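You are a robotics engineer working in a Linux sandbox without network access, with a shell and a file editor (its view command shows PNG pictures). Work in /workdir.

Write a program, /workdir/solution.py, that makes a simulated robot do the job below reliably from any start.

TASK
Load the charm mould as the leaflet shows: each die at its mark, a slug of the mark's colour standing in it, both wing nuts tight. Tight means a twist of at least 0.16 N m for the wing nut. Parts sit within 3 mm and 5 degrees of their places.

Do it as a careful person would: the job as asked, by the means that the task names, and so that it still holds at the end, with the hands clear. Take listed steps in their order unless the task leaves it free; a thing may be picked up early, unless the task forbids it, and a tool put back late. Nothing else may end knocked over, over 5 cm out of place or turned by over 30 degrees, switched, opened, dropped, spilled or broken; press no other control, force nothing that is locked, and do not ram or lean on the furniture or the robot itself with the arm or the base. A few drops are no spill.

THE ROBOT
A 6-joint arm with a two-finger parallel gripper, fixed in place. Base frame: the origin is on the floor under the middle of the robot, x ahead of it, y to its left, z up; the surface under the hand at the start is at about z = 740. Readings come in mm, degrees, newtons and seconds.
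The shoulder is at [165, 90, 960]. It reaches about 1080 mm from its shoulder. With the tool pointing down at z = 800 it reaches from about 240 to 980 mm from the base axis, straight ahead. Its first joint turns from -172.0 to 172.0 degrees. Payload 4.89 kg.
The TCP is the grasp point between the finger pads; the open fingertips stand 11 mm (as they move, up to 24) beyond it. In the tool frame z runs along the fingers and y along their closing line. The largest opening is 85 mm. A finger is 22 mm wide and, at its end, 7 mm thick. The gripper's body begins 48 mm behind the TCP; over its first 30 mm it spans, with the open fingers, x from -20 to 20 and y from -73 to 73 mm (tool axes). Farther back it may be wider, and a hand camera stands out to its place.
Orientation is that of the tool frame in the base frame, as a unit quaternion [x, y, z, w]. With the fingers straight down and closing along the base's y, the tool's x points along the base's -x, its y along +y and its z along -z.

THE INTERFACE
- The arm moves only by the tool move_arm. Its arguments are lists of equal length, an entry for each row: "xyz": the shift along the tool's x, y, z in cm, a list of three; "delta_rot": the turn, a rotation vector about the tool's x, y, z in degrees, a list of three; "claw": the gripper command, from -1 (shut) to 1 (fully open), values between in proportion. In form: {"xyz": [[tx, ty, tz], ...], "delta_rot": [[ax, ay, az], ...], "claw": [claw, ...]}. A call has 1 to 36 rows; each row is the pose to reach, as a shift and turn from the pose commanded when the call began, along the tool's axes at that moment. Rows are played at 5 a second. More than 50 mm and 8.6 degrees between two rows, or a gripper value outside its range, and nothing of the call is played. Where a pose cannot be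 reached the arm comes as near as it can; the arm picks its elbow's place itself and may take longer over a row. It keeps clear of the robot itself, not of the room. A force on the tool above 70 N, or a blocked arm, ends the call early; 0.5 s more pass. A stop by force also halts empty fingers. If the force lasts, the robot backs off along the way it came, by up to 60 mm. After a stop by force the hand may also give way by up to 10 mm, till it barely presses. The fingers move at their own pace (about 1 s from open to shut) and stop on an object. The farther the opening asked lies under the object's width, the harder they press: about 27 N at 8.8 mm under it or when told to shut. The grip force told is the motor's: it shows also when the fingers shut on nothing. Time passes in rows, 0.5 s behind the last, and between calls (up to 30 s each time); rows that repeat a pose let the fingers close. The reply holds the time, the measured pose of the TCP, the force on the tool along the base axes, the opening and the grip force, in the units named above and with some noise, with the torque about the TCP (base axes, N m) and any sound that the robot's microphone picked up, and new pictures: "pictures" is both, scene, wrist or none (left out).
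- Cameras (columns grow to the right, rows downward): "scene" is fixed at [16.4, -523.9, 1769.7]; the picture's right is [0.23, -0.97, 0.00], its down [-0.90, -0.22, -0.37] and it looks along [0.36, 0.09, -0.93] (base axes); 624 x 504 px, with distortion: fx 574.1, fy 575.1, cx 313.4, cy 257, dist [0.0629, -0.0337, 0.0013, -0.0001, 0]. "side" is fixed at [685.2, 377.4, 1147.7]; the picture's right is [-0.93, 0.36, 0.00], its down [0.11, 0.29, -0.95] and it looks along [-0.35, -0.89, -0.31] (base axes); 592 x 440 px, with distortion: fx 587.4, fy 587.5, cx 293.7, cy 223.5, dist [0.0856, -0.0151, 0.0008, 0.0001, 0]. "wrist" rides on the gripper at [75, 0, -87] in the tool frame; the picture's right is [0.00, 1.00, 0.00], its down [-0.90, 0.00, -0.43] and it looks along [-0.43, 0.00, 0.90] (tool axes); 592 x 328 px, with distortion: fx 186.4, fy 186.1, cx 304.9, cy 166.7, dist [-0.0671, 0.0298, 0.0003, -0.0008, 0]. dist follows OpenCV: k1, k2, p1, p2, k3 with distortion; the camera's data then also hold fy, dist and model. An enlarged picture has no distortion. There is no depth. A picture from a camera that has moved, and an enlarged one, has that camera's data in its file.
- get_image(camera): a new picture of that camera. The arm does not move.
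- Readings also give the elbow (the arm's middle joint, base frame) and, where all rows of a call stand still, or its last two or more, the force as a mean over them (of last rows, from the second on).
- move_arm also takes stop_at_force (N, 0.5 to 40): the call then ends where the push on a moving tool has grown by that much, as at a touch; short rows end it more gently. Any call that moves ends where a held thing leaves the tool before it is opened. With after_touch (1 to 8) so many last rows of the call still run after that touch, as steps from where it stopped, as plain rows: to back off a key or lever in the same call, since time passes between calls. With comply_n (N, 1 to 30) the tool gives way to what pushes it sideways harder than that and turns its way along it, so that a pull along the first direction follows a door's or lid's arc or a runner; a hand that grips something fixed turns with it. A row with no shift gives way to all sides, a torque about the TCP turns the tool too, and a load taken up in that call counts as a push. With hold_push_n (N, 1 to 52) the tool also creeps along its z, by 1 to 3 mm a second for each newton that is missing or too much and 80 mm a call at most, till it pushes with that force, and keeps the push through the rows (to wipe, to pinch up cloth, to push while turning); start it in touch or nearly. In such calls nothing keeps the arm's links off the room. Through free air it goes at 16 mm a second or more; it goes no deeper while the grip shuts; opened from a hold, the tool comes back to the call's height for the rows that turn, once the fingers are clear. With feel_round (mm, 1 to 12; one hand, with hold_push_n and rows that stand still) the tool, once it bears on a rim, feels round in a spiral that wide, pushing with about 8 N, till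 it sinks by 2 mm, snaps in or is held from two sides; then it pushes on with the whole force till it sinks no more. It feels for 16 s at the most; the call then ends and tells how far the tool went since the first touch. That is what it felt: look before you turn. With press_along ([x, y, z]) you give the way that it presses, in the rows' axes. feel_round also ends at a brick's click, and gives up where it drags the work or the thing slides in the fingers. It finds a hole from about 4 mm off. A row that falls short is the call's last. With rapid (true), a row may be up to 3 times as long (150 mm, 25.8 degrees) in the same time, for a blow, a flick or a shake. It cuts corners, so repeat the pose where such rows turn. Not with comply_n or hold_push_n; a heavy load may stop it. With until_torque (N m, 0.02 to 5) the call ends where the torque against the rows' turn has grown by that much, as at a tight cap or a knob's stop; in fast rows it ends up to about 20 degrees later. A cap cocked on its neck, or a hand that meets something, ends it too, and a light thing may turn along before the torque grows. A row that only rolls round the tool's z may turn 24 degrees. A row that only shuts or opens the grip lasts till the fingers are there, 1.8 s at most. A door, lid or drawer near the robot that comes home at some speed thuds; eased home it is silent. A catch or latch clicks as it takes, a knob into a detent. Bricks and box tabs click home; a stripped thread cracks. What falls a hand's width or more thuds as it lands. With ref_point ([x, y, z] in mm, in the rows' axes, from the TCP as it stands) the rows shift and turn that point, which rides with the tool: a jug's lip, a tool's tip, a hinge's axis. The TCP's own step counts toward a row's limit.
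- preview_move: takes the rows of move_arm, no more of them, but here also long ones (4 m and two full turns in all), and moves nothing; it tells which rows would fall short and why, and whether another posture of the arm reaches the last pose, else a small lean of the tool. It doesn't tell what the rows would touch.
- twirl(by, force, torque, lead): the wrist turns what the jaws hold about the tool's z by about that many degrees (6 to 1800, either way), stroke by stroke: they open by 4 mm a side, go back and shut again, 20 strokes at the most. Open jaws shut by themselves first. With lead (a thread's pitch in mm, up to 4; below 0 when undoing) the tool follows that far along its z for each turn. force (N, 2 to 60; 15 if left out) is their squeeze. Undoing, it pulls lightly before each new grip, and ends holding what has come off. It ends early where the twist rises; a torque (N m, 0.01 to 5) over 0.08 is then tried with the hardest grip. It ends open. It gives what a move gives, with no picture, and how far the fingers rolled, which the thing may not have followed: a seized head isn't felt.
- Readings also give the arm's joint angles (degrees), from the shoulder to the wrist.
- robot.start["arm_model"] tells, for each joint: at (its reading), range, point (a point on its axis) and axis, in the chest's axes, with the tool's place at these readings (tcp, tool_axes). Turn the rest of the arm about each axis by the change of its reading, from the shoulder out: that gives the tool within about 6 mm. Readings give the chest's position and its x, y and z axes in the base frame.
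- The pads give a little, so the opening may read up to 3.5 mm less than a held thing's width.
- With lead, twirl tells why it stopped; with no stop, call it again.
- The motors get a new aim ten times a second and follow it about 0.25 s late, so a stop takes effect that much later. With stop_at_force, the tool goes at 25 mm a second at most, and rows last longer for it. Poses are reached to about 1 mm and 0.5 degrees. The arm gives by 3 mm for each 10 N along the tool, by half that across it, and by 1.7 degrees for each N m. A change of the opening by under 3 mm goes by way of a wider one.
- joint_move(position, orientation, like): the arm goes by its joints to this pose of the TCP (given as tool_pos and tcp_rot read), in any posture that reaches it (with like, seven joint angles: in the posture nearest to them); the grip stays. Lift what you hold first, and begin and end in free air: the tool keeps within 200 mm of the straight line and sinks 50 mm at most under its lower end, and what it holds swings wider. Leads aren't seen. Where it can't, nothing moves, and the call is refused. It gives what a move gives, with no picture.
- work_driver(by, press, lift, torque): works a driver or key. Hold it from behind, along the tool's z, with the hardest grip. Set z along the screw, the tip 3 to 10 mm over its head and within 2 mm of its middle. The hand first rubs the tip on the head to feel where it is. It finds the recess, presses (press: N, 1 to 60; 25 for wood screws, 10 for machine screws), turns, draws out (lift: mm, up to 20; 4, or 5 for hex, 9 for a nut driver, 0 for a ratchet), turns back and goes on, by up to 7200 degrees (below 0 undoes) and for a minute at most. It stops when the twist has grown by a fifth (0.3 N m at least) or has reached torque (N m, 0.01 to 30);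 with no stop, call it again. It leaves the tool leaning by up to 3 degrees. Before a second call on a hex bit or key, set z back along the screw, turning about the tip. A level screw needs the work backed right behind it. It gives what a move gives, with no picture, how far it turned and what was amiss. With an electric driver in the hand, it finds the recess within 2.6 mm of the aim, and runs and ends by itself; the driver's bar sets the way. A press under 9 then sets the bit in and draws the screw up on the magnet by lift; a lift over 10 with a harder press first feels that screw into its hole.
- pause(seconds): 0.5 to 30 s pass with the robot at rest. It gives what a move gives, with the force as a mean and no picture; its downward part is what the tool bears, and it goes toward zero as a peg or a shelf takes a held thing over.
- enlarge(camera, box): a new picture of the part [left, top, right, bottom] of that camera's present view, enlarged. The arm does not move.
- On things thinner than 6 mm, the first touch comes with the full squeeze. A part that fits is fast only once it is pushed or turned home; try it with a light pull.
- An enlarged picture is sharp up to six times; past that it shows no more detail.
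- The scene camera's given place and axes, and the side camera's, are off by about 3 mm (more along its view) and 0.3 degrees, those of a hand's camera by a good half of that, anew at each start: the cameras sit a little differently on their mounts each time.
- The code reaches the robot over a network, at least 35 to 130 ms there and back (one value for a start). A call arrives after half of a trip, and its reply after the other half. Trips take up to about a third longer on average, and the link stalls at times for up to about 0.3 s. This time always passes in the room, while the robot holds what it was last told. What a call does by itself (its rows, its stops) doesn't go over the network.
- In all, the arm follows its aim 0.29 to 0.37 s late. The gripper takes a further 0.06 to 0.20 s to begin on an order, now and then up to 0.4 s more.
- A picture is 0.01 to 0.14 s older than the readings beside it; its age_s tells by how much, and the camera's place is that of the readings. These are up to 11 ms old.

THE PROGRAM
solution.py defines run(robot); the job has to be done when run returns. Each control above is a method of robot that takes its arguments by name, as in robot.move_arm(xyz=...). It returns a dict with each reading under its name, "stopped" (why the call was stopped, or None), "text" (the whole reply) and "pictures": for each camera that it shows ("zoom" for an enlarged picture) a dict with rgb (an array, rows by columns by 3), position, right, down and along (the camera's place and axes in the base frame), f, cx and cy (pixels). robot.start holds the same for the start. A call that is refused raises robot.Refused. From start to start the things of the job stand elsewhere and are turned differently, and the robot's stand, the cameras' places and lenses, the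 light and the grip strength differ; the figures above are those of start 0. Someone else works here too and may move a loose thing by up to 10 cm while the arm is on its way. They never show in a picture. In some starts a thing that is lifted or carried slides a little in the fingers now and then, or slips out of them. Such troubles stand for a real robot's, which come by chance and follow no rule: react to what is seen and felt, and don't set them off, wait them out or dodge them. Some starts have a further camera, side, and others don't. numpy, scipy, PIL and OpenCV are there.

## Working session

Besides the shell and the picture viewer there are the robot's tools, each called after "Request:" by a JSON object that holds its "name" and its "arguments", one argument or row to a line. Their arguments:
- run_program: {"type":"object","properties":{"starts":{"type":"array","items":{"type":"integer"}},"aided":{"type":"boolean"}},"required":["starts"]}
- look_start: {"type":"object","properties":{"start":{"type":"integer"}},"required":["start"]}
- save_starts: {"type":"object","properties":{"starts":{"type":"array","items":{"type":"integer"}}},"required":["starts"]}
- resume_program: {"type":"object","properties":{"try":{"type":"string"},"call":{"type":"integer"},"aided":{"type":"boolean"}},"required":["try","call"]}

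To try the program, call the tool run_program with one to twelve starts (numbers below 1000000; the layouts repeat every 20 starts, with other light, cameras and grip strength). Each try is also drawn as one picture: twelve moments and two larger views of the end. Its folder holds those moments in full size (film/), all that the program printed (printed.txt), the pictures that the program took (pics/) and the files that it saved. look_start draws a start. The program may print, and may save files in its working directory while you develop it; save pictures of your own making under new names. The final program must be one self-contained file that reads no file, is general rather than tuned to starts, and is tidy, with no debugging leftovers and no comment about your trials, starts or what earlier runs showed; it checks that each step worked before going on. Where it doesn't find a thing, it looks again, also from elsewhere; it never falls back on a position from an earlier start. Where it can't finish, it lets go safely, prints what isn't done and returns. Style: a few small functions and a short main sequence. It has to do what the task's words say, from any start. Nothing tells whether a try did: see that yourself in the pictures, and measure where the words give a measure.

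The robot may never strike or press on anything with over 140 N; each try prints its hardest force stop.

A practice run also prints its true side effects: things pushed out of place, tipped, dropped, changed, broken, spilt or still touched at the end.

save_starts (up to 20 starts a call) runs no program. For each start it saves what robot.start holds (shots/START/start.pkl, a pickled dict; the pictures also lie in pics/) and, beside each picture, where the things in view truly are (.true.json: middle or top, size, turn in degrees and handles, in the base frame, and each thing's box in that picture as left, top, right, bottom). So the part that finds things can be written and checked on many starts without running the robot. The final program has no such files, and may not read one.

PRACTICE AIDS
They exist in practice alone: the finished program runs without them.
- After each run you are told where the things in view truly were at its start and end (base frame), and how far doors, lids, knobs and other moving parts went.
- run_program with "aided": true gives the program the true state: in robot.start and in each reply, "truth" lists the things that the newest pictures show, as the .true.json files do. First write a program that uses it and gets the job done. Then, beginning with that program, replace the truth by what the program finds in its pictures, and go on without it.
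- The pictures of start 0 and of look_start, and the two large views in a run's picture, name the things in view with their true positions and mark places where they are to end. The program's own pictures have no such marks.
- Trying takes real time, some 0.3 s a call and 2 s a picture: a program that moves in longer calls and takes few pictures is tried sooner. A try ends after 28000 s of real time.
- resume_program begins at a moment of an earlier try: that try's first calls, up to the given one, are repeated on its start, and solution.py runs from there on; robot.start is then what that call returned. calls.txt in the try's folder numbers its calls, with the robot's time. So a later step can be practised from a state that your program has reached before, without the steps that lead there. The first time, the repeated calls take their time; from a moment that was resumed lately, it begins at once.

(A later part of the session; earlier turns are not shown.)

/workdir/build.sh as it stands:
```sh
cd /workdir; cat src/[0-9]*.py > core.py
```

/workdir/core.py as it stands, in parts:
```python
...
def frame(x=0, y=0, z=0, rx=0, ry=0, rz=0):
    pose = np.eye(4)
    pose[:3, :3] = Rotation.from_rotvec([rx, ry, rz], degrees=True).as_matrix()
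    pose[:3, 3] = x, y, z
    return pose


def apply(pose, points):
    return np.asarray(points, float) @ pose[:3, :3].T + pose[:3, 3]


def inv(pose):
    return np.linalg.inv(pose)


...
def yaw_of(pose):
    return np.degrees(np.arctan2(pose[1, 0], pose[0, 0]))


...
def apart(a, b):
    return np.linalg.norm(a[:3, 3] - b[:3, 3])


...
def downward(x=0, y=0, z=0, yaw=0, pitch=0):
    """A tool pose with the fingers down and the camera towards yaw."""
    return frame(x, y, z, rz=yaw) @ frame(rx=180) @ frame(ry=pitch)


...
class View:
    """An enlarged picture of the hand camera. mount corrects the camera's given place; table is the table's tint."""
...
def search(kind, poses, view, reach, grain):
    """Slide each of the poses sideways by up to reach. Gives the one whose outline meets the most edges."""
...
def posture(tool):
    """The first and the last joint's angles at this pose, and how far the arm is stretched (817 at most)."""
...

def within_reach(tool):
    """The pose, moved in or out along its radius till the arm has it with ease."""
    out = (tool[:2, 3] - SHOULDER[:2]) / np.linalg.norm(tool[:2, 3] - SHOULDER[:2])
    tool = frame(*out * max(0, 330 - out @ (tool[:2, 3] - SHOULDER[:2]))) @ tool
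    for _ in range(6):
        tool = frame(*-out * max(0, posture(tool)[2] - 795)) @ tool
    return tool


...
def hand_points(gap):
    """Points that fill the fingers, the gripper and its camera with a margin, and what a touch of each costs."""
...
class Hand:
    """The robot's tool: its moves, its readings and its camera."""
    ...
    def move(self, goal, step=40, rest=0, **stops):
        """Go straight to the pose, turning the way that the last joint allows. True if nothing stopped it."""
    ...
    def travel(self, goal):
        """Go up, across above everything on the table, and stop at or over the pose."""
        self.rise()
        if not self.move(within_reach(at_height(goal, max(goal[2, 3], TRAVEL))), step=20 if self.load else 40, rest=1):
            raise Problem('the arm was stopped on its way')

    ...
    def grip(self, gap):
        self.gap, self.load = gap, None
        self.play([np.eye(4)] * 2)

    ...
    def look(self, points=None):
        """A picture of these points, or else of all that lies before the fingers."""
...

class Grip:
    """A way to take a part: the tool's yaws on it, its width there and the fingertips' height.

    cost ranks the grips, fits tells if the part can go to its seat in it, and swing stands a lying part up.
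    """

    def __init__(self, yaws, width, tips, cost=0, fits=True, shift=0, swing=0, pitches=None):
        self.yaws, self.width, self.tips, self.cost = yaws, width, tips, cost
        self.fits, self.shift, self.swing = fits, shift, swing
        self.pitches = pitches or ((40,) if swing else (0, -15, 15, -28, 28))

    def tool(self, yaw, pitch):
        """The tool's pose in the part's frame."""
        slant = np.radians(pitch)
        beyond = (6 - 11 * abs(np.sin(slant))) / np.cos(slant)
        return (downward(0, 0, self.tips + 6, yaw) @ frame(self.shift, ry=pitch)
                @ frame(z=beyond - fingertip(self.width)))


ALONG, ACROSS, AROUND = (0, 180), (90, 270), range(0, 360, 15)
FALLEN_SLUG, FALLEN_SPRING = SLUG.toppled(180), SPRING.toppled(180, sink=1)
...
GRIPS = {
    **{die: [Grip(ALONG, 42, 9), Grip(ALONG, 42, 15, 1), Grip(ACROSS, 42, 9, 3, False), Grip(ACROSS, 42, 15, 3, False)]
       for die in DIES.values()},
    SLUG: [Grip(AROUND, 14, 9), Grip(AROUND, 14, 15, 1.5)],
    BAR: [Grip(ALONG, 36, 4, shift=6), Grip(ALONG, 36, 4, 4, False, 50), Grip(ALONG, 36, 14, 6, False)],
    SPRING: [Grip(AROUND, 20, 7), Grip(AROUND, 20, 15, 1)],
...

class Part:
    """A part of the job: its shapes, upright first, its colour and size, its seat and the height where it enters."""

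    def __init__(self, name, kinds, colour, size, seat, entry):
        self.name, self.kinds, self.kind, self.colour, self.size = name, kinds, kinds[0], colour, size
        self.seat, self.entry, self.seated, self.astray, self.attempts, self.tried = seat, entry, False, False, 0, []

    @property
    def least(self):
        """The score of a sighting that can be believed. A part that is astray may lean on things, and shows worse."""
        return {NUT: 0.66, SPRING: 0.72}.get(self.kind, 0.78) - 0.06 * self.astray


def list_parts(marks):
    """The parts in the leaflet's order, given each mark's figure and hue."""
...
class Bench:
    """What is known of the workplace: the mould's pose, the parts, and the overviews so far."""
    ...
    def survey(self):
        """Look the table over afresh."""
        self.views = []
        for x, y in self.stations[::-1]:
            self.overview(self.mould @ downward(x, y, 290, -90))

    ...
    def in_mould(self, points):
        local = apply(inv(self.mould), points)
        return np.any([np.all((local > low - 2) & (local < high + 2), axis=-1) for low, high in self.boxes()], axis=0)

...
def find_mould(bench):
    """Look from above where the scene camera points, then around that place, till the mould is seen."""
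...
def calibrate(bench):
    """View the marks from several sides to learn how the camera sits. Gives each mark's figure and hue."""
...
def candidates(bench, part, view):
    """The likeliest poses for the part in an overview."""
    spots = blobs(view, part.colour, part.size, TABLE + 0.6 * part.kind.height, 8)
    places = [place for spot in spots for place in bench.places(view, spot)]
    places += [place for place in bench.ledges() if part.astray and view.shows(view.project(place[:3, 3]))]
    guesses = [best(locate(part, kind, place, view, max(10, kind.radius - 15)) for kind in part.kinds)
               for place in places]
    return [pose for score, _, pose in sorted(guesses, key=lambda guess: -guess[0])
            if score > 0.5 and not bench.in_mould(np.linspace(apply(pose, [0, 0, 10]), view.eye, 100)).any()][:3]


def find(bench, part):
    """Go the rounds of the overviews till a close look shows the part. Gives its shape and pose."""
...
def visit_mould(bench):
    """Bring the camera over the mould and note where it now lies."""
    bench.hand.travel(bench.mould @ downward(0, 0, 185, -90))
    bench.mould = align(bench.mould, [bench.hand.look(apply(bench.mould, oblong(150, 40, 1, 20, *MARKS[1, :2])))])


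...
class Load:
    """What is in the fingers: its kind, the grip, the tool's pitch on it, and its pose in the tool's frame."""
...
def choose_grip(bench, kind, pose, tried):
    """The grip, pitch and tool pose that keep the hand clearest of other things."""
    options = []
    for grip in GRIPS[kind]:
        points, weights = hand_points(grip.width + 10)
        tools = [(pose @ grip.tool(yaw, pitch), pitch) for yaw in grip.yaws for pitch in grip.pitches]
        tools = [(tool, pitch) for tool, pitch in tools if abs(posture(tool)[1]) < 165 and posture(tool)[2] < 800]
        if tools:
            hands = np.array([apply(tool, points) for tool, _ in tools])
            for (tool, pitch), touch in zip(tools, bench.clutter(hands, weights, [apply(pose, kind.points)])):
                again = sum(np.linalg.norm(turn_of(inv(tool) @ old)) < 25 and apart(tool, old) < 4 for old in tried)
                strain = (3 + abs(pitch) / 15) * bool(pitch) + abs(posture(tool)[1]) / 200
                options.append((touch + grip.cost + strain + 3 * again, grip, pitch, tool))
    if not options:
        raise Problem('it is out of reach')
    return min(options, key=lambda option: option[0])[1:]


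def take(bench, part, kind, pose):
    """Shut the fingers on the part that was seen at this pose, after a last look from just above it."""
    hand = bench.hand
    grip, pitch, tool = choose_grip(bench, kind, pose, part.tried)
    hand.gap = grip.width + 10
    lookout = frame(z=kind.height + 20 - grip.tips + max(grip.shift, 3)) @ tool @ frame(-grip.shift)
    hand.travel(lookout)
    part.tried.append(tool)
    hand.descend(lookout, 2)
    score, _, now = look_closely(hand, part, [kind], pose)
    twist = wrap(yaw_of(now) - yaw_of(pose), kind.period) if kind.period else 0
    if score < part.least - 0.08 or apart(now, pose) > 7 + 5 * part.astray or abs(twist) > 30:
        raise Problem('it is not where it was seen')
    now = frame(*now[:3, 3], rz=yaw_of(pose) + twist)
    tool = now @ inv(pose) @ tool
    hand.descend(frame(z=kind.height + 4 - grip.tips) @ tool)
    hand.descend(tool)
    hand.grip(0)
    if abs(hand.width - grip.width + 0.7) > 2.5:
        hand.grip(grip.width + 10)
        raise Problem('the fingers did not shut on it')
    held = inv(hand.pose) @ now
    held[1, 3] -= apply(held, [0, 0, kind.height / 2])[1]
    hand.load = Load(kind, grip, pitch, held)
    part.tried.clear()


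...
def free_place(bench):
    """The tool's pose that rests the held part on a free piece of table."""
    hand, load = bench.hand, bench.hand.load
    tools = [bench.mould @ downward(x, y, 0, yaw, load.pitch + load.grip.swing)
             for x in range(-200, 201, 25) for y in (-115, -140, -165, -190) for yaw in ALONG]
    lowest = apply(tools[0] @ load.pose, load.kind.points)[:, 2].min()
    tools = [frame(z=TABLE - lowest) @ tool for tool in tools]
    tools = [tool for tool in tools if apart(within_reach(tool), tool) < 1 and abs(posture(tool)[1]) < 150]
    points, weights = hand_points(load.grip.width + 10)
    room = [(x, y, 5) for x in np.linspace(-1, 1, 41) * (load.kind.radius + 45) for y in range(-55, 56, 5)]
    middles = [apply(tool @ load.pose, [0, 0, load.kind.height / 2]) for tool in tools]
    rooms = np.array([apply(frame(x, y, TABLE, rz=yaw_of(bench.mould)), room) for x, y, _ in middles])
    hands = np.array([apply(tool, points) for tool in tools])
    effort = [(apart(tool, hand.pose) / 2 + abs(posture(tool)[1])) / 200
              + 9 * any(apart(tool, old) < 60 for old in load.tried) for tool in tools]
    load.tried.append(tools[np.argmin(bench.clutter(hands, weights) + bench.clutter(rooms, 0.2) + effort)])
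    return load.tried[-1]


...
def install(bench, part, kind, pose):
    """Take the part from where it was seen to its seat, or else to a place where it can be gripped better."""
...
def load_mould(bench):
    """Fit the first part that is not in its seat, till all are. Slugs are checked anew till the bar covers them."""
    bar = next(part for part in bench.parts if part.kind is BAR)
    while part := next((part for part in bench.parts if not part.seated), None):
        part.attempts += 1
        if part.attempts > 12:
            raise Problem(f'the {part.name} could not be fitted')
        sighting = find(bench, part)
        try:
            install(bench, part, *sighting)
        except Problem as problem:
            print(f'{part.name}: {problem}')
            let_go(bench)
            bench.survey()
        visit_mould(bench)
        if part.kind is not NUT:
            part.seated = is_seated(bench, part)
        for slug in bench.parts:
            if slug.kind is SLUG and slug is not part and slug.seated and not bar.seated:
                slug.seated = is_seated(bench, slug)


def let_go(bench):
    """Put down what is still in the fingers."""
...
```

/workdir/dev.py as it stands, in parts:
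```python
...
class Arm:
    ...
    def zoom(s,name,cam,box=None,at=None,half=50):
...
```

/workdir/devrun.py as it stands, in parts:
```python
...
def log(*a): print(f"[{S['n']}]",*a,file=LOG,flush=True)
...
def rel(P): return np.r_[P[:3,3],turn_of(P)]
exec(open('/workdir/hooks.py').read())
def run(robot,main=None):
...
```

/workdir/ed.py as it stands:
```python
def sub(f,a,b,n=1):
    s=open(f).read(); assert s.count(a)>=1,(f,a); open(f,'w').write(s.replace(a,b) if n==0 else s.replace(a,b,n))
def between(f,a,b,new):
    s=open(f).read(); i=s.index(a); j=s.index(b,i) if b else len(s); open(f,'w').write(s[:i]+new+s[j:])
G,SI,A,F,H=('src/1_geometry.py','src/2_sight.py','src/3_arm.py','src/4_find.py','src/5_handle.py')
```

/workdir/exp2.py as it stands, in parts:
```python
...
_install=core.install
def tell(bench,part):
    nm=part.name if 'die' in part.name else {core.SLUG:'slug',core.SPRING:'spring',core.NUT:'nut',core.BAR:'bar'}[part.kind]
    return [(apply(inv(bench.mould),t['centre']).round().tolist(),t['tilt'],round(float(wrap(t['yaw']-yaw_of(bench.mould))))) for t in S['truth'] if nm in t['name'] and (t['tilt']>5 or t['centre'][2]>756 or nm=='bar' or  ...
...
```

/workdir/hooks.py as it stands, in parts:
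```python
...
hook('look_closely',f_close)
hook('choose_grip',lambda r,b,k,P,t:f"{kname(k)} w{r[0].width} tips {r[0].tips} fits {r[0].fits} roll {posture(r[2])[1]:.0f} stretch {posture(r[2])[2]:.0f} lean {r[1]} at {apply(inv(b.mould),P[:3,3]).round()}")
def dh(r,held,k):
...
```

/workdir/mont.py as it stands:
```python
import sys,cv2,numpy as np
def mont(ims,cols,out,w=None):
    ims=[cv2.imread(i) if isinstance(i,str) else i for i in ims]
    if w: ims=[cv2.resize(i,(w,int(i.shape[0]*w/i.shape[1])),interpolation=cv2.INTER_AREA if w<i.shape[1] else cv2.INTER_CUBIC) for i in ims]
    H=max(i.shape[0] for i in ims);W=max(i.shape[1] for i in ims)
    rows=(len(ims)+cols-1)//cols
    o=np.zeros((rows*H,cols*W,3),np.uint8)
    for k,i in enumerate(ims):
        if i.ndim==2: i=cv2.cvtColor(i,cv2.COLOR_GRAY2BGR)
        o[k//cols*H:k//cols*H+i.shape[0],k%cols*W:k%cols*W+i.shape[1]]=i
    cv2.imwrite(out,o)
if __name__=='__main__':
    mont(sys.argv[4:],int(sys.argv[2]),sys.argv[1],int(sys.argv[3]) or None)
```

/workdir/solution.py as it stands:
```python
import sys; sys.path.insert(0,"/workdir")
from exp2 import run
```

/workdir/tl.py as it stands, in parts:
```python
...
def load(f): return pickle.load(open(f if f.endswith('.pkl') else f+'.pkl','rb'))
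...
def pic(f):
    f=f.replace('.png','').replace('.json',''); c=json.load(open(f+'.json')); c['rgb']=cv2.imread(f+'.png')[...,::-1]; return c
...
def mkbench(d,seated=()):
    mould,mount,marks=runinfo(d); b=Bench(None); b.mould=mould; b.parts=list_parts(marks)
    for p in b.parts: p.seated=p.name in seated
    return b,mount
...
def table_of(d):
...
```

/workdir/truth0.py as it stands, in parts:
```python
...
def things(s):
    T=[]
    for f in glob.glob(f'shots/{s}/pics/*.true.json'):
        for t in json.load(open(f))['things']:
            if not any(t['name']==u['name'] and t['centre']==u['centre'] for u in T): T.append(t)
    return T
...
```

```bash
cd /workdir && python3 ev.py runs/026_start309 225 1090 | cut -c1-175 | head -70; grep -h "end real" runs/026*/log.txt
```

```text
   [229] EXP dropped slug for the flower near [([25.0, 7.0, 43.0], 56, 38)]
[291] find slug for the flower SLUG truth plastic slug d=[-0.22 2.64 5.72] yaw -0.3 tilt 56 sc [0.56, 0.74]
    w14 tips 9 fits True roll 3 stretch 559 lean 0 at [23. 5. 37.]
   [299] take PROBLEM the fingers did not shut on it
[363] find slug for the flower SLUG truth plastic slug d=[-0.55 4.23 8.3] yaw -0.4 tilt 67 sc [0.63, 0.86]
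    w14 tips 9 fits True roll 33 stretch 557 lean 0 at [23. 3. 40.]
   [370] take PROBLEM the fingers did not shut on it
[438] find slug for the flower SLUG truth plastic slug d=[1.08 2.01 5.35] yaw 0.4 tilt 64 sc [0.61, 0.89]
    w14 tips 9 fits True roll 38 stretch 562 lean 0 at [24. 8. 36.]
  ! [445] mv 3 {} t726.0 [516.7, -486.2, 816.9] j6 38.1 F[-0.1, 0.9, 0.2] T[-0.01, -0.01, 0.0] g0.3 stopped in row 3: the held thing left the tool; the co
   [446] set_down PROBLEM it slipped out of the fingers
[509] find slug for the flower SLUG truth plastic slug d=[0.52 1.09 2.8] yaw 0.2 tilt 61 sc [0.32, 0.9]
    w14 tips 9 fits True roll 8 stretch 557 lean 0 at [24. 3. 34.]
   [519] take PROBLEM the fingers did not shut on it
[593] find slug for the flower SLUG truth plastic slug d=[-3.08 0.48 6.47] yaw 0.4 tilt 45 sc [0.4, 0.69]
    w14 tips 9 fits True roll 3 stretch 554 lean 0 at [26. -0. 38.]
  ! [601] mv 3 {} t951.6 [513.1, -483.1, 819.4] j6 3.4 F[0.4, -1.0, 0.5] T[-0.03, -0.01, 0.01] g0.2 stopped in row 3: the held thing left the tool; the co
   [602] set_down PROBLEM it slipped out of the fingers
[671] find slug for the flower SLUG truth plastic slug d=[-2.25 -0.24 5.87] yaw -0.1 tilt 52 sc [0.85, 0.67]
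    w14 tips 9 fits True roll 3 stretch 554 lean 0 at [26. -0. 37.]
   [679] take PROBLEM the fingers did not shut on it
[746] find slug for the flower SLUG truth plastic slug d=[-2.4 -0.16 4.95] yaw -0.3 tilt 47 sc [0.84, 0.74]
    w14 tips 9 fits True roll -32 stretch 555 lean 0 at [26. 1. 36.]
   [754] take PROBLEM the fingers did not shut on it
[824] find slug for the flower SLUG truth plastic slug d=[0.55 1.26 3.95] yaw 0.5 tilt 53 sc [0.53, 0.88]
    w14 tips 9 fits True roll -9 stretch 560 lean 0 at [23. 6. 35.]
   [831] take PROBLEM the fingers did not shut on it
[897] find slug for the flower SLUG truth plastic slug d=[0.67 1.63 4.63] yaw 0.0 tilt 58 sc [0.38, 0.9]
    w14 tips 9 fits True roll 23 stretch 561 lean 0 at [24. 7. 35.]
   [905] take PROBLEM the fingers did not shut on it
[971] find slug for the flower SLUG truth plastic slug d=[0.56 1.1 4.08] yaw 0.4 tilt 62 sc [0.42, 0.87]
    w14 tips 9 fits True roll 8 stretch 556 lean 0 at [23. 2. 35.]
   [979] take PROBLEM the fingers did not shut on it
[1062] find slug for the flower FALLEN_SLUG truth plastic slug d=[-0.3 -1.68 -7.29] yaw -68.6 tilt 85 sc [0.75, 0.75]
    w14 tips 2 fits False roll -68 stretch 632 lean 40 at [26. 4. 29.]
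  ! [1074] mv 11 {} t1717.0 [429.7, -400.3, 925.8] j6 88.1 F[0.5, -0.4, 0.1] T[0.01, 0.04, 0.0] g0.2 stopped in row 11: the held thing left the tool; the 
   [1075] set_down PROBLEM it slipped out of the fingers
   [1088] GIVE UP the slug for the flower could not be fitted [([97.0, -67.0, 8.0], 90, 122)]
[1360] end real 3143 cpu 965
[1186] end real 3950 cpu 1682
[2633] end real 6617 cpu 668
[1024] end real 2693 cpu 858
```

```bash
cd /workdir && python3 mont.py v/a.png 3 500 runs/026_start302/k0314_close*.jpg runs/026_start302/k0317_close*.jpg runs/026_start302/k0637_giveup*.jpg $(ls runs/026_start309/k029[0-9]_close*.jpg | tail -1) $(ls runs/026_start309/k036[0-9]_close*.jpg | tail -1) runs/026_start309/k2461_giveup*.jpg; python3 ev.py runs/026_start309 1240 1560 | cut -c1-175 | head -30
```

```text
   [1246] EXP dropped left spring near []
[1260] find left spring SPRING truth die spring d=[0.06 0.34 0.49] yaw 0.0 tilt 0 sc [1.07, 0.4]
    w20 tips 7 fits True roll -5 stretch 706 lean 0 at [-59. 153. 1.]
[1291] find left spring SPRING truth die spring d=[0.17 -0.23 0.49] yaw 0.0 tilt 0 sc [0.88, 0.69]
    w20 tips 7 fits True roll 30 stretch 653 lean 0 at [217. 73. 1.]
[1398] find left spring SPRING truth die spring d=[-0.87 -1.76 6.5] yaw 0.0 tilt 4 sc [0.73, 0.3]
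    w20 tips 7 fits True roll 71 stretch 576 lean 0 at [-80. 11. 71.]
   [1412] set_down None
[1420] find left spring SPRING truth die spring d=[0.41 0.53 0.5] yaw 0.0 tilt 0 sc [1.09, 0.46]
    w20 tips 7 fits True roll 6 stretch 434 lean 0 at [-45. -115. 1.]
   [1553] set_down None
```

View /workdir/v/a.png

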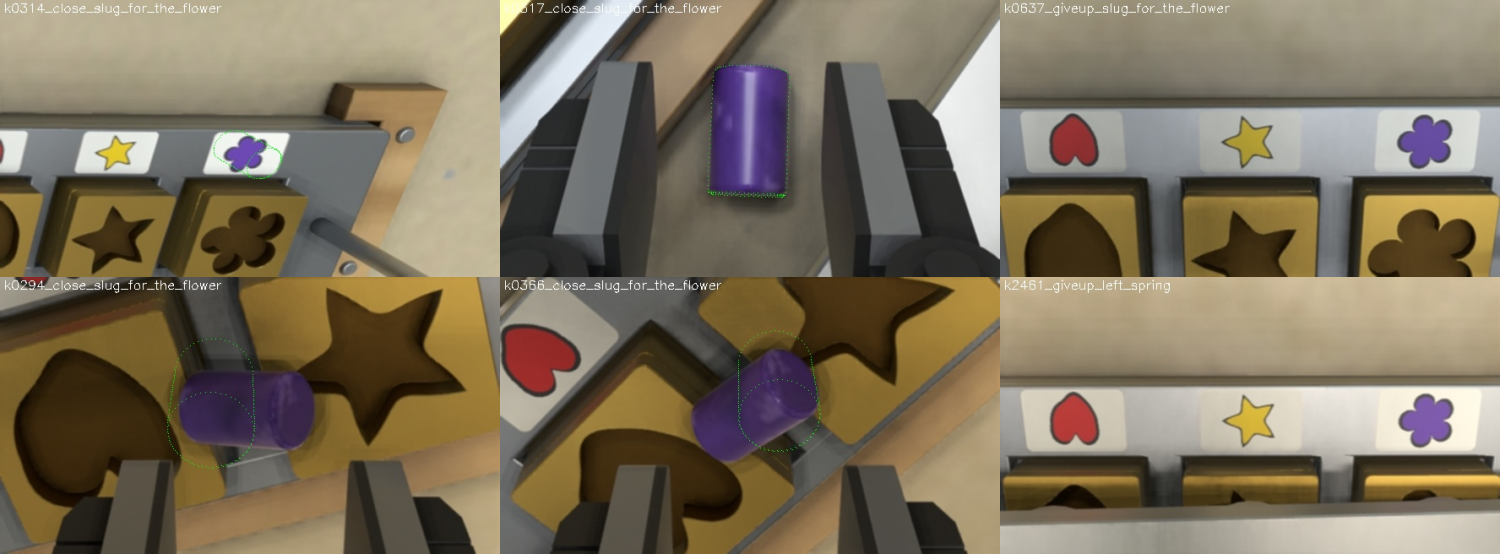

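```bash
cd /workdir && grep "choose_grip FALLEN_SLUG" runs/026_start302/log.txt | cut -c1-110 | head -12; python3 - <<'EOF'
from ed import *
between(F,"class Grip:","    def tool(",'''class Grip:
    """A way to take a part: the tool's yaws on it, its width there and the fingertips' height.

    cost ranks the grips, fits tells if the part can go to its seat in it, and swing stands a lying part up.
    A rough grip takes the part anyhow, only to get it out of a tight spot.
    """

    def __init__(self, yaws, width, tips, cost=0, fits=True, shift=0, swing=0, pitches=None, rough=False):
        self.yaws, self.width, self.tips, self.cost = yaws, width, tips, cost
        self.fits, self.shift, self.swing, self.rough = fits, shift, swing, rough
        self.pitches = pitches or ((40,) if swing else (0, -15, 15, -28, 28))

''')
sub(F,'''

class Part:''','''

def grips_for(kind):
    rough = [Grip(AROUND, 2 * kind.radius, tips, 15 + tips / 2, False, shift, pitches=(0,), rough=True)
             for tips in (2, 7) for shift in (0, 6) if kind.radius < 35]
    return GRIPS[kind] + rough


class Part:''')
sub(H,"    for grip in GRIPS[kind]:","    for grip in grips_for(kind):")
sub(H,"""                options.append((touch + grip.cost + strain + 3 * again, grip, pitch, tool))""",
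"""                cost = touch + grip.cost + strain + 6 * again - 5 * len(tried) * grip.rough
                options.append((cost, grip, pitch, tool))""")
sub(H,'''"""The grip, pitch and tool pose that keep the hand clearest of other things."""''','''"""The grip, pitch and tool pose that keep the hand clearest of other things and differ from those that failed."""''')
sub(H,"    if abs(hand.width - grip.width + 0.7) > 2.5:","    if not (2 if grip.rough else grip.width - 3.2) < hand.width < grip.width + 1.8:")
sub(H,"""    hand.load = Load(kind, grip, pitch, held)
    part.tried.clear()
""","""    hand.load = Load(kind, grip, pitch, held)
""")
sub(H,"""            install(bench, part, *sighting)
""","""            install(bench, part, *sighting)
            part.tried.clear()
""")
sub(H,"part.attempts > 12","part.attempts > 16")
sub('hooks.py',"tips {r[0].tips} fits","tips {r[0].tips} {'ROUGH' if r[0].rough else ''} fits")
EOF
sh build.sh; awk 'length>120' core.py; cat > t41.py <<'EOF'
from tl import *
d='runs/026_start302'; B,mount=mkbench(d,['flower die','star die','heart die'])
fs=[f for f in sorted(glob.glob(d+'/pics/*zoom.json')) if pic(f)['f']<340 and pic(f)['position'][2]>1090]
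D=load(glob.glob(d+'/k0317_close*.pkl')[0]); B.views=[View(pic(f),mount,table_of(d)) for f in fs if 290<int(re.search(r'/(\d+)_zoom',f)[1])+0<10000][:0]
import os
t=os.path.getmtime(glob.glob(d+'/k0317_close*.pkl')[0])
print(len(fs),[f[-14:-10] for f in fs][:60])
tried=[]
for n in range(6):
    g,pitch,tool=choose_grip(B,FALLEN_SLUG,D['pose'],tried); tried.append(tool)
    pts,w=hand_points(g.width+10); print(round(g.width),g.tips,g.shift,g.rough,pitch,round(yaw_of(inv(B.mould)@tool)),B.in_mould(apply(tool,pts)).sum())
EOF
python3 t41.py
```

```text
[314] choose_grip FALLEN_SLUG w14 tips 2 fits False roll 39 stretch 568 lean 40 at [-70.  64.   0.] cpu 0.1
[346] choose_grip FALLEN_SLUG w14 tips 2 fits False roll 39 stretch 568 lean 40 at [-70.  65.   0.] cpu 0.2
[381] choose_grip FALLEN_SLUG w14 tips 2 fits False roll 39 stretch 568 lean 40 at [-70.  65.   0.] cpu 0.1
[414] choose_grip FALLEN_SLUG w14 tips 2 fits False roll 40 stretch 565 lean 40 at [-70.  65.   0.] cpu 0.1
[447] choose_grip FALLEN_SLUG w14 tips 2 fits False roll 39 stretch 568 lean 40 at [-70.  65.   0.] cpu 0.1
[480] choose_grip FALLEN_SLUG w14 tips 2 fits False roll 39 stretch 568 lean 40 at [-70.  65.   0.] cpu 0.2
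[515] choose_grip FALLEN_SLUG w14 tips 2 fits False roll -137 stretch 529 lean -28 at [-70.  65.   0.] cpu 0.1
[545] choose_grip FALLEN_SLUG w14 tips 2 fits False roll -137 stretch 528 lean -28 at [-70.  65.   0.] cpu 0.1
[570] choose_grip FALLEN_SLUG w14 tips 2 fits False roll 40 stretch 563 lean 40 at [-70.  65.   0.] cpu 0.1
[593] choose_grip FALLEN_SLUG w14 tips 2 fits False roll -139 stretch 533 lean -28 at [-70.  65.   0.] cpu 0.1
[616] choose_grip FALLEN_SLUG w14 tips 2 fits False roll 47 stretch 492 lean 15 at [-70.  65.   0.] cpu 0.1
[681] choose_grip FALLEN_SLUG w14 tips 2 fits False roll 47 stretch 402 lean 40 at [228. -80.   0.] cpu 0.1
226 ['/002', '/034', '/037', '/039', '/042', '/044', '/068', '/070', '/073', '/075', '/081', '/086', '1003', '1005', '1007', '1009', '1016', '1018', '1023', '1025', '1059', '1093', '1114', '1116', '1118', '1120', '1125', '1149', '/114', '1151', '1161', '1163', '1165', '1167', '1172', '1198', '1202', '1218', '1220', '1222', '1224', '1226', '1230', '1262', '1266', '1270', '1286', '1288', '1290', '1292', '1296', '1299', '1302', '1306', '1311', '1314', '1318', '1321', '1325', '1329']
14 2 3 False 40 -144 40
26 7 6 True 0 111 16
26 7 6 True 0 66 18
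26 7 0 True 0 -99 21
26 7 0 True 0 -69 28
26 7 6 True 0 111 16
```

```bash
cd /workdir && python3 - <<'EOF'
from ed import *
sub(F,"for shift in (0, 6) if","for shift in (-6, 0, 6) if")
sub(F,"15 + tips / 2, False","15 + (tips + abs(shift)) / 2, False")
sub(H,'''"""The grip, pitch and tool pose that keep the hand clearest of other things and differ from those that failed."""''','''"""The grip, pitch and tool pose that keep the hand clearest of things and differ from those that failed."""''')
EOF
sh build.sh; awk 'length>120' core.py; sed -i '/^print(len(fs)/d' t41.py; python3 t41.py; sed -n '/^def take(/,/^def measure/p' core.py; python3 ev.py runs/026_start312 60 260 | cut -c1-160 | head -40
```

```text
26 7 -6 True 0 -84 6
26 2 -6 True 0 -84 14
26 7 0 True 0 -99 21
26 7 -6 True 0 -84 6
26 7 6 True 0 111 16
26 7 -6 True 0 -114 18
def take(bench, part, kind, pose):
    """Shut the fingers on the part that was seen at this pose, after a last look from just above it."""
    hand = bench.hand
    grip, pitch, tool = choose_grip(bench, kind, pose, part.tried)
    hand.gap = grip.width + 10
    lookout = frame(z=kind.height + 20 - grip.tips + max(grip.shift, 3)) @ tool @ frame(-grip.shift)
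    hand.travel(lookout)
    part.tried.append(tool)
    hand.descend(lookout, 2)
    score, _, now = look_closely(hand, part, [kind], pose)
    twist = wrap(yaw_of(now) - yaw_of(pose), kind.period) if kind.period else 0
    if score < part.least - 0.08 or apart(now, pose) > 7 + 5 * part.astray or abs(twist) > 30:
        raise Problem('it is not where it was seen')
    now = frame(*now[:3, 3], rz=yaw_of(pose) + twist)
    tool = now @ inv(pose) @ tool
    hand.descend(frame(z=kind.height + 4 - grip.tips) @ tool)
    hand.descend(tool)
    hand.grip(0)
    if not (2 if grip.rough else grip.width - 3.2) < hand.width < grip.width + 1.8:
        hand.grip(grip.width + 10)
        raise Problem('the fingers did not shut on it')
    held = inv(hand.pose) @ now
    held[1, 3] -= apply(held, [0, 0, kind.height / 2])[1]
    hand.load = Load(kind, grip, pitch, held)


def measure(hand):
[68] find flower die DIE truth flower die d=[-0.32 -0.83 0.05] yaw -0.6 tilt 0 sc [1.1, 0.28, 0.3]
    w42 tips 9 fits True roll 76 stretch 383 lean 0 at [-59. -9. 20.]
   [83] set_down None
[91] find flower die DIE truth flower die d=[0.06 -1.1 0.05] yaw -0.2 tilt 0 sc [1.1, 0.22, 0.48]
    w42 tips 9 fits True roll 80 stretch 264 lean 0 at [-23. -116. 0.]
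   [122] is_seated flower die True
[125] find star die DIE truth star die d=[-0.02 -0.53 0.05] yaw -0.0 tilt 0 sc [1.0, 0.2, 0.26]
    w42 tips 9 fits True roll 28 stretch 297 lean 0 at [-146. -126. 0.]
   [137] EXP dropped star die table [([60.0, -74.0, 11.0], 0, 95)]
[151] find star die DIE truth star die d=[-0.2 -1.25 0.03] yaw -0.2 tilt 0 sc [1.07, 0.23, 0.44]
    w42 tips 15 fits False roll 81 stretch 300 lean -28 at [61. -75. 0.]
   [166] set_down None
[174] find star die DIE truth star die d=[-0.4 0.23 0.03] yaw 0.2 tilt 0 sc [1.06, 0.44, 0.51]
    w42 tips 9 fits True roll -18 stretch 208 lean 0 at [11. -165. 0.]
   [207] is_seated star die True
[212] find heart die DIE truth heart die d=[0.5 -0.44 0.01] yaw -0.6 tilt 0 sc [1.18, 0.34, 0.51]
    w42 tips 9 fits False roll 3 stretch 594 lean 0 at [-155. 183. 0.]
   [224] EXP dropped heart die table [([-91.0, -175.0, 21.0], 90, 157)]
[251] find heart die FALLEN_DIE truth heart die d=[1.17 -0.57 -0.19] yaw -3.9 tilt 90 sc [0.29, 0.33, 0.91]
    w42 tips 10 fits False roll 80 stretch 105 lean 40 at [-91. -174. 0.]
   [254] take PROBLEM the hand met something on its way down
```

```bash
cd /workdir && awk '/^\[251\] choose_grip/{p=1} p{print; n++} n>6{exit}' runs/026_start312/log.txt | cut -c1-260; python3 ev.py runs/026_start312 255 360 | cut -c1-160 | head -14; grep -h "choose_grip" runs/01[89]*/log.txt runs/02*/log.txt | grep -o "stretch [0-9]* lean [-0-9]*" | sort -k2 -n | head -12; python3 ev.py runs/026_start302 700 860 | cut -c1-170 | grep -B2 -A1 MOVED
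```

```text
[251] choose_grip FALLEN_DIE w42 tips 10 fits False roll 80 stretch 105 lean 40 at [ -91. -174.    0.] cpu 0.1
    [252] move_arm 20 {} t420.6 [410.3, 68.7, 953.7] j6 37.5 F[-0.7, -1.1, -0.5] T[-0.01, -0.02, 0.01] g52.2 
    [253] move_arm 9 {} t423.1 [371.2, 123.4, 921.8] j6 76.6 F[-0.1, 0.8, 0.3] T[0.03, 0.04, 0.0] g52.2 
    [254] move_arm 7 {'stop_at_force': 8} t425.7 [371.2, 123.2, 872.5] j6 76.5 F[0.4, 0.1, -0.4] T[-0.02, 0.03, -0.01] g52.2 
[254] take PROBLEM the hand met something on its way down
    [255] move_arm 3 {} t427.0 [371.0, 124.2, 892.9] j6 76.8 F[-0.5, 1.0, 1.0] T[-0.03, 0.0, -0.02] g52.2 
    [256] move_arm 1 {} t427.9 [370.8, 123.3, 924.9] j6 76.7 F[-0.4, -0.1, -0.3] T[-0.01, -0.03, 0.02] g52.2 
[280] find heart die FALLEN_DIE truth heart die d=[1.17 -0.83 -0.19] yaw -4.0 tilt 90 sc [0.31, 0.32, 0.9]
    w42 tips 10 fits False roll 80 stretch 104 lean 40 at [-90. -174. 0.]
   [283] take PROBLEM the hand met something on its way down
[317] find heart die FALLEN_DIE truth heart die d=[1.23 -0.97 -0.19] yaw -3.9 tilt 90 sc [0.32, 0.05, 0.88]
    w42 tips 20 fits False roll -63 stretch 229 lean 0 at [-90. -174. 0.]
   [331] set_down None
[349] find heart die FALLEN_DIE truth heart die d=[1.45 0.47 -0.19] yaw -4.0 tilt 90 sc [0.34, 0.4, 0.9]
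    w42 tips 10 fits False roll 81 stretch 240 lean 40 at [-201. -137. 0.]
stretch 104 lean 40
stretch 105 lean 40
stretch 173 lean 0
stretch 175 lean 0
stretch 186 lean 0
stretch 189 lean -28
stretch 203 lean 0
stretch 204 lean 40
stretch 208 lean 0
stretch 211 lean 0
stretch 212 lean 0
stretch 212 lean 0
[774] find slug for the heart SLUG truth plastic slug d=[1.05 -5.17 -7.99] yaw 0.0 tilt 0 sc [0.97, 0.61]
    w14 tips 15 fits True roll -6 stretch 489 lean 15 at [105. 27. 12.]
  MOVED None SLUG [582.57 -55.33 752. 0. 0. 0.] sc [0.65] truth plastic slug d=[2.24 0.38 -7.99] yaw 0.0 tilt 0
[795] find slug for the heart SLUG truth plastic slug d=[0.78 -5.57 -7.98] yaw 0.0 tilt 0 sc [0.96, 0.6]
    w14 tips 15 fits True roll -6 stretch 414 lean 0 at [106. 27. 12.]
  MOVED None SLUG [584.81 -55.91 752. 0. 0. 0.] sc [0.57] truth plastic slug d=[4.49 -0.2 -7.98] yaw 0.0 tilt 0
[816] find slug for the heart SLUG truth plastic slug d=[0.97 -5.4 -7.99] yaw 0.0 tilt 0 sc [0.94, 0.59]
```

```bash
cd /workdir && python3 - <<'EOF'
from ed import *
sub(A,'''def within_reach(tool):''','''def is_easy(tool):
    """True if the arm has this pose well within its limits."""
    _, roll, stretch = posture(tool)
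    return abs(roll) < 165 and 160 < stretch < 800


def within_reach(tool):''')
sub(H,"if abs(posture(tool)[1]) < 165 and posture(tool)[2] < 800]","if is_easy(tool)]")
sub(H,"if apart(within_reach(tool), tool) < 1 and abs(posture(tool)[1]) < 150]","if apart(within_reach(tool), tool) < 1 and is_easy(tool)]")
sub(F,"np.linspace(apply(pose, [0, 0, 10]), view.eye, 100)","np.linspace(apply(pose, [0, 0, 5]), view.eye, 100)")
EOF
sh build.sh; cat > exp4.py <<'EOF'
"dev experiment: topple parts beside the mould, then let the program stand them up again"
import sys; sys.path.insert(0,"/workdir")
import devrun, core
from devrun import *
from exp2 import tell, _install
class Done(Exception): pass
def insert(bench,part): raise Done
core.insert=insert
def main(robot):
    bench=core.Bench(core.Hand(robot)); hand=bench.hand; rng=np.random.default_rng(int(robot.start['pictures']['wrist']['rgb'].sum()))
    bench.mould=core.find_mould(bench); bench.parts=core.list_parts(core.calibrate(bench)); bench.survey()
    for n in (3,4,5,0):
        part=bench.parts[n]
        try:
            kind,pose=core.find(bench,part); core.take(bench,part,kind,pose); L=hand.load
            side=rng.choice([-1,1]); x=rng.uniform(-60,60); yaw=side*90+rng.uniform(-25,25)
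            y=(54 if side>0 else -38)+side*(rng.uniform(24,32) if n else 27)
            tool=bench.mould@downward(x,y,0,yaw,L.pitch+(-35 if n else 0)); c=apply(tool@L.pose,[0,0,0]); want=apply(bench.mould,[x,y,14]); tool=frame(*(want-c))@tool
            if not core.is_easy(tool): tool=bench.mould@downward(x,y,0,yaw+180,L.pitch+(35 if n else 0)); c=apply(tool@L.pose,[0,0,0]); tool=frame(*(want-c))@tool
            hand.travel(tool); hand.move(tool,stop_at_force=5); hand.grip(L.grip.width+10); core.visit_mould(bench); hand.look()
            log('EXP dropped',part.name,tell(bench,part)); bench.survey(); part.tried.clear()
        except Problem as p: print('setup',p); core.let_go(bench); continue
        for k in range(8):
            try:
                _install(bench,part,*core.find(bench,part)); part.tried.clear()
            except Problem as p: print(' ',part.name,p); core.let_go(bench); bench.survey()
            except Done:
                print(part.name,'recovered after',k); core.let_go(bench); bench.survey(); break
        else: print('GIVE UP',part.name)
def run(robot): devrun.run(robot,main)
EOF
printf 'import sys; sys.path.insert(0,"/workdir")\nfrom exp4 import run\n' > solution.py; python3 -c "import exp4"
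```

```text
(no output)
```

Request:
{"name": "run_program", "arguments": {
  "starts": [302,306,313,303],
  "aided": true
}}

```text
start 302: the program ran to its end; ended at 976 s after 560 calls; force stops 0; side effects: none; picture: runs/027_start302/film.png
truly, at the start (base frame, mm): flower die middle [545.0, 344.0, 751.0], turned -5.0 degrees; plastic slug middle [665.0, -241.0, 751.0], turned 164.0 degrees; star die middle [393.0, 184.0, 751.0], turned 119.0 degrees; plastic slug middle [714.0, -38.0, 751.0], turned -170.0 degrees; heart die middle [684.0, 293.0, 751.0], turned 90.0 degrees; plastic slug middle [611.0, -135.0, 751.0], turned 66.0 degrees; press bar middle [659.0, 64.0, 749.0], turned -89.0 degrees; die spring middle [751.0, -14.0, 752.0], turned -87.0 degrees; die spring middle [737.0, -212.0, 752.0], turned 158.0 degrees; wing nut middle [697.0, -131.0, 750.0], turned -134.0 degrees; wing nut middle [656.0, -307.0, 750.0], turned -146.0 degrees; flower centre middle [530.0, 400.0, 746.0], turned -90.0 degrees; flower centre middle [530.0, 470.0, 746.0], turned -90.0 degrees; flower centre middle [530.0, 540.0, 746.0], turned -90.0 degrees; ladybird middle [600.0, 400.0, 746.0], turned -60.0 degrees; flower centre middle [600.0, 470.0, 746.0], turned -90.0 degrees
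truly, at the end (base frame, mm): flower die middle [414.0, -157.0, 751.0], turned -90.0 degrees; plastic slug middle [440.0, -30.0, 751.0], turned 63.0 degrees; star die middle [393.0, 184.0, 751.0], turned 119.0 degrees; plastic slug middle [388.0, -104.0, 751.0], turned 34.0 degrees; heart die middle [684.0, 293.0, 751.0], turned 90.0 degrees; plastic slug middle [439.0, 43.0, 751.0], turned -179.0 degrees; press bar middle [660.0, 64.0, 749.0], turned -88.0 degrees; die spring middle [751.0, -14.0, 752.0], turned -87.0 degrees; die spring middle [737.0, -212.0, 752.0], turned 158.0 degrees; wing nut middle [697.0, -131.0, 750.0], turned -134.0 degrees; wing nut middle [656.0, -307.0, 750.0], turned -146.0 degrees; mould base middle [553.0, 45.0, 792.0], turned -90.0 degrees; flower centre middle [530.0, 400.0, 746.0], turned -90.0 degrees; ladybird middle [600.0, 400.0, 746.0], turned -60.0 degrees; tall stem middle [750.0, 353.0, 818.0], turned -90.0 degrees; flower centre middle [530.0, 470.0, 746.0], turned -90.0 degrees
  slug for the flower it slipped out of the fingers
  slug for the flower the hand met something on its way down
  slug for the flower it is not where it was seen
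slug for the flower recovered after 6
slug for the star recovered after 1
  slug for the heart the hand met something on its way down
  slug for the heart it slipped out of the fingers
slug for the heart recovered after 3
flower die recovered after 0

start 306: the program ran to its end; ended at 552 s after 321 calls; force stops 0; side effects: none; picture: runs/027_start306/film.png
truly, at the start (base frame, mm): flower die middle [491.0, -255.0, 751.0], turned 162.0 degrees; plastic slug middle [226.0, -578.0, 751.0], turned 150.0 degrees; star die middle [359.0, -287.0, 751.0], turned 85.0 degrees; plastic slug middle [257.0, -637.0, 751.0], turned -48.0 degrees; heart die middle [665.0, -411.0, 751.0], turned 0.0 degrees; plastic slug middle [329.0, -339.0, 751.0], turned 3.0 degrees; press bar middle [484.0, -630.0, 749.0], turned -139.0 degrees; die spring middle [366.0, -609.0, 752.0], turned 131.0 degrees; die spring middle [640.0, -508.0, 752.0], turned -58.0 degrees; wing nut middle [282.0, -783.0, 750.0], turned 73.0 degrees; wing nut middle [329.0, -725.0, 750.0], turned 2.0 degrees; flower centre middle [693.0, -198.0, 746.0], turned -135.0 degrees
truly, at the end (base frame, mm): flower die middle [215.0, -441.0, 751.0], turned 114.0 degrees; plastic slug middle [270.0, -489.0, 751.0], turned 145.0 degrees; star die middle [358.0, -286.0, 751.0], turned 85.0 degrees; plastic slug middle [324.0, -436.0, 751.0], turned -16.0 degrees; heart die middle [665.0, -411.0, 751.0], turned 0.0 degrees; plastic slug middle [146.0, -450.0, 751.0], turned 58.0 degrees; press bar middle [484.0, -630.0, 749.0], turned -139.0 degrees; die spring middle [366.0, -609.0, 752.0], turned 131.0 degrees; die spring middle [640.0, -508.0, 752.0], turned -58.0 degrees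; wing nut middle [282.0, -783.0, 750.0], turned 73.0 degrees; wing nut middle [329.0, -725.0, 750.0], turned 2.0 degrees; mould base middle [458.0, -465.0, 792.0], turned -135.0 degrees; flower centre middle [693.0, -198.0, 746.0], turned -135.0 degrees; ladybird middle [742.0, -248.0, 746.0], turned -105.0 degrees; tall stem middle [815.0, -387.0, 818.0], turned -135.0 degrees; flower centre middle [742.0, -149.0, 746.0], turned -135.0 degrees
slug for the flower recovered after 1
slug for the star recovered after 1
slug for the heart recovered after 1
setup it slipped out of the fingers

start 313: the program ran to its end; ended at 501 s after 270 calls; force stops 0; side effects: none; picture: runs/027_start313/film.png
truly, at the start (base frame, mm): flower die middle [475.0, 213.0, 751.0], turned -161.0 degrees; plastic slug middle [430.0, -264.0, 751.0], turned -20.0 degrees; star die middle [349.0, 72.0, 751.0], turned 76.0 degrees; plastic slug middle [546.0, -213.0, 751.0], turned 147.0 degrees; heart die middle [609.0, 185.0, 751.0], turned -172.0 degrees; plastic slug middle [458.0, -92.0, 751.0], turned -93.0 degrees; press bar middle [750.0, -8.0, 749.0], turned 92.0 degrees; die spring middle [689.0, -341.0, 752.0], turned -117.0 degrees; die spring middle [714.0, -215.0, 752.0], turned 148.0 degrees; wing nut middle [665.0, -115.0, 750.0], turned -99.0 degrees; wing nut middle [590.0, -271.0, 750.0], turned -37.0 degrees
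truly, at the end (base frame, mm): flower die middle [424.0, 175.0, 751.0], turned 88.0 degrees; plastic slug middle [329.0, -11.0, 747.0], turned -171.0 degrees; star die middle [349.0, 72.0, 751.0], turned 76.0 degrees; plastic slug middle [412.0, -180.0, 751.0], turned -134.0 degrees; heart die middle [609.0, 185.0, 751.0], turned -172.0 degrees; plastic slug middle [437.0, -106.0, 751.0], turned -140.0 degrees; press bar middle [750.0, -8.0, 749.0], turned 92.0 degrees; die spring middle [689.0, -341.0, 752.0], turned -117.0 degrees; die spring middle [714.0, -215.0, 752.0], turned 148.0 degrees; wing nut middle [665.0, -115.0, 750.0], turned -99.0 degrees; wing nut middle [590.0, -271.0, 750.0], turned -37.0 degrees; mould base middle [553.0, -5.0, 792.0], turned -90.0 degrees; flower centre middle [530.0, 350.0, 746.0], turned -90.0 degrees; ladybird middle [600.0, 350.0, 746.0], turned -60.0 degrees; tall stem middle [750.0, 303.0, 818.0], turned -90.0 degrees; flower centre middle [530.0, 420.0, 746.0], turned -90.0 degrees
setup it slipped out of the fingers
slug for the star recovered after 1
slug for the heart recovered after 1
flower die recovered after 0
While putting a part down: it slipped out of the fingers

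start 303: the program ran to its end; ended at 731 s after 393 calls; force stops 0; side effects: none; picture: runs/027_start303/film.png
truly, at the start (base frame, mm): flower die middle [464.0, 229.0, 751.0], turned -41.0 degrees; plastic slug middle [443.0, -171.0, 751.0], turned 32.0 degrees; star die middle [422.0, 32.0, 751.0], turned -94.0 degrees; plastic slug middle [486.0, -21.0, 751.0], turned -169.0 degrees; heart die middle [590.0, 250.0, 751.0], turned 138.0 degrees; plastic slug middle [479.0, -63.0, 751.0], turned -109.0 degrees; press bar middle [706.0, 45.0, 749.0], turned -90.0 degrees; die spring middle [709.0, -121.0, 752.0], turned 130.0 degrees; die spring middle [646.0, 161.0, 752.0], turned 67.0 degrees; wing nut middle [670.0, -177.0, 750.0], turned -43.0 degrees; wing nut middle [693.0, -290.0, 750.0], turned -149.0 degrees; mould base middle [553.0, 45.0, 792.0], turned -90.0 degrees
truly, at the end (base frame, mm): flower die middle [439.0, 246.0, 751.0], turned -90.0 degrees; plastic slug middle [413.0, -157.0, 751.0], turned -11.0 degrees; star die middle [422.0, 32.0, 751.0], turned -94.0 degrees; plastic slug middle [388.0, 144.0, 751.0], turned 60.0 degrees; heart die middle [590.0, 250.0, 751.0], turned 138.0 degrees; plastic slug middle [438.0, -81.0, 751.0], turned -2.0 degrees; press bar middle [706.0, 45.0, 749.0], turned -90.0 degrees; die spring middle [709.0, -121.0, 752.0], turned 130.0 degrees; die spring middle [646.0, 161.0, 752.0], turned 67.0 degrees; wing nut middle [670.0, -177.0, 750.0], turned -43.0 degrees; wing nut middle [693.0, -290.0, 750.0], turned -149.0 degrees; tall stem middle [750.0, 353.0, 818.0], turned -90.0 degrees; leaflet middle [898.0, 111.0, 873.0], turned -91.0 degrees; short stem middle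 [750.0, 399.0, 798.0], turned -90.0 degrees; mould base middle [553.0, 45.0, 792.0], turned -90.0 degrees; tall stem middle [750.0, 445.0, 818.0], turned -90.0 degrees
slug for the flower recovered after 1
  slug for the star it is not where it was seen
slug for the star recovered after 3
slug for the heart recovered after 1
flower die recovered after 0
```

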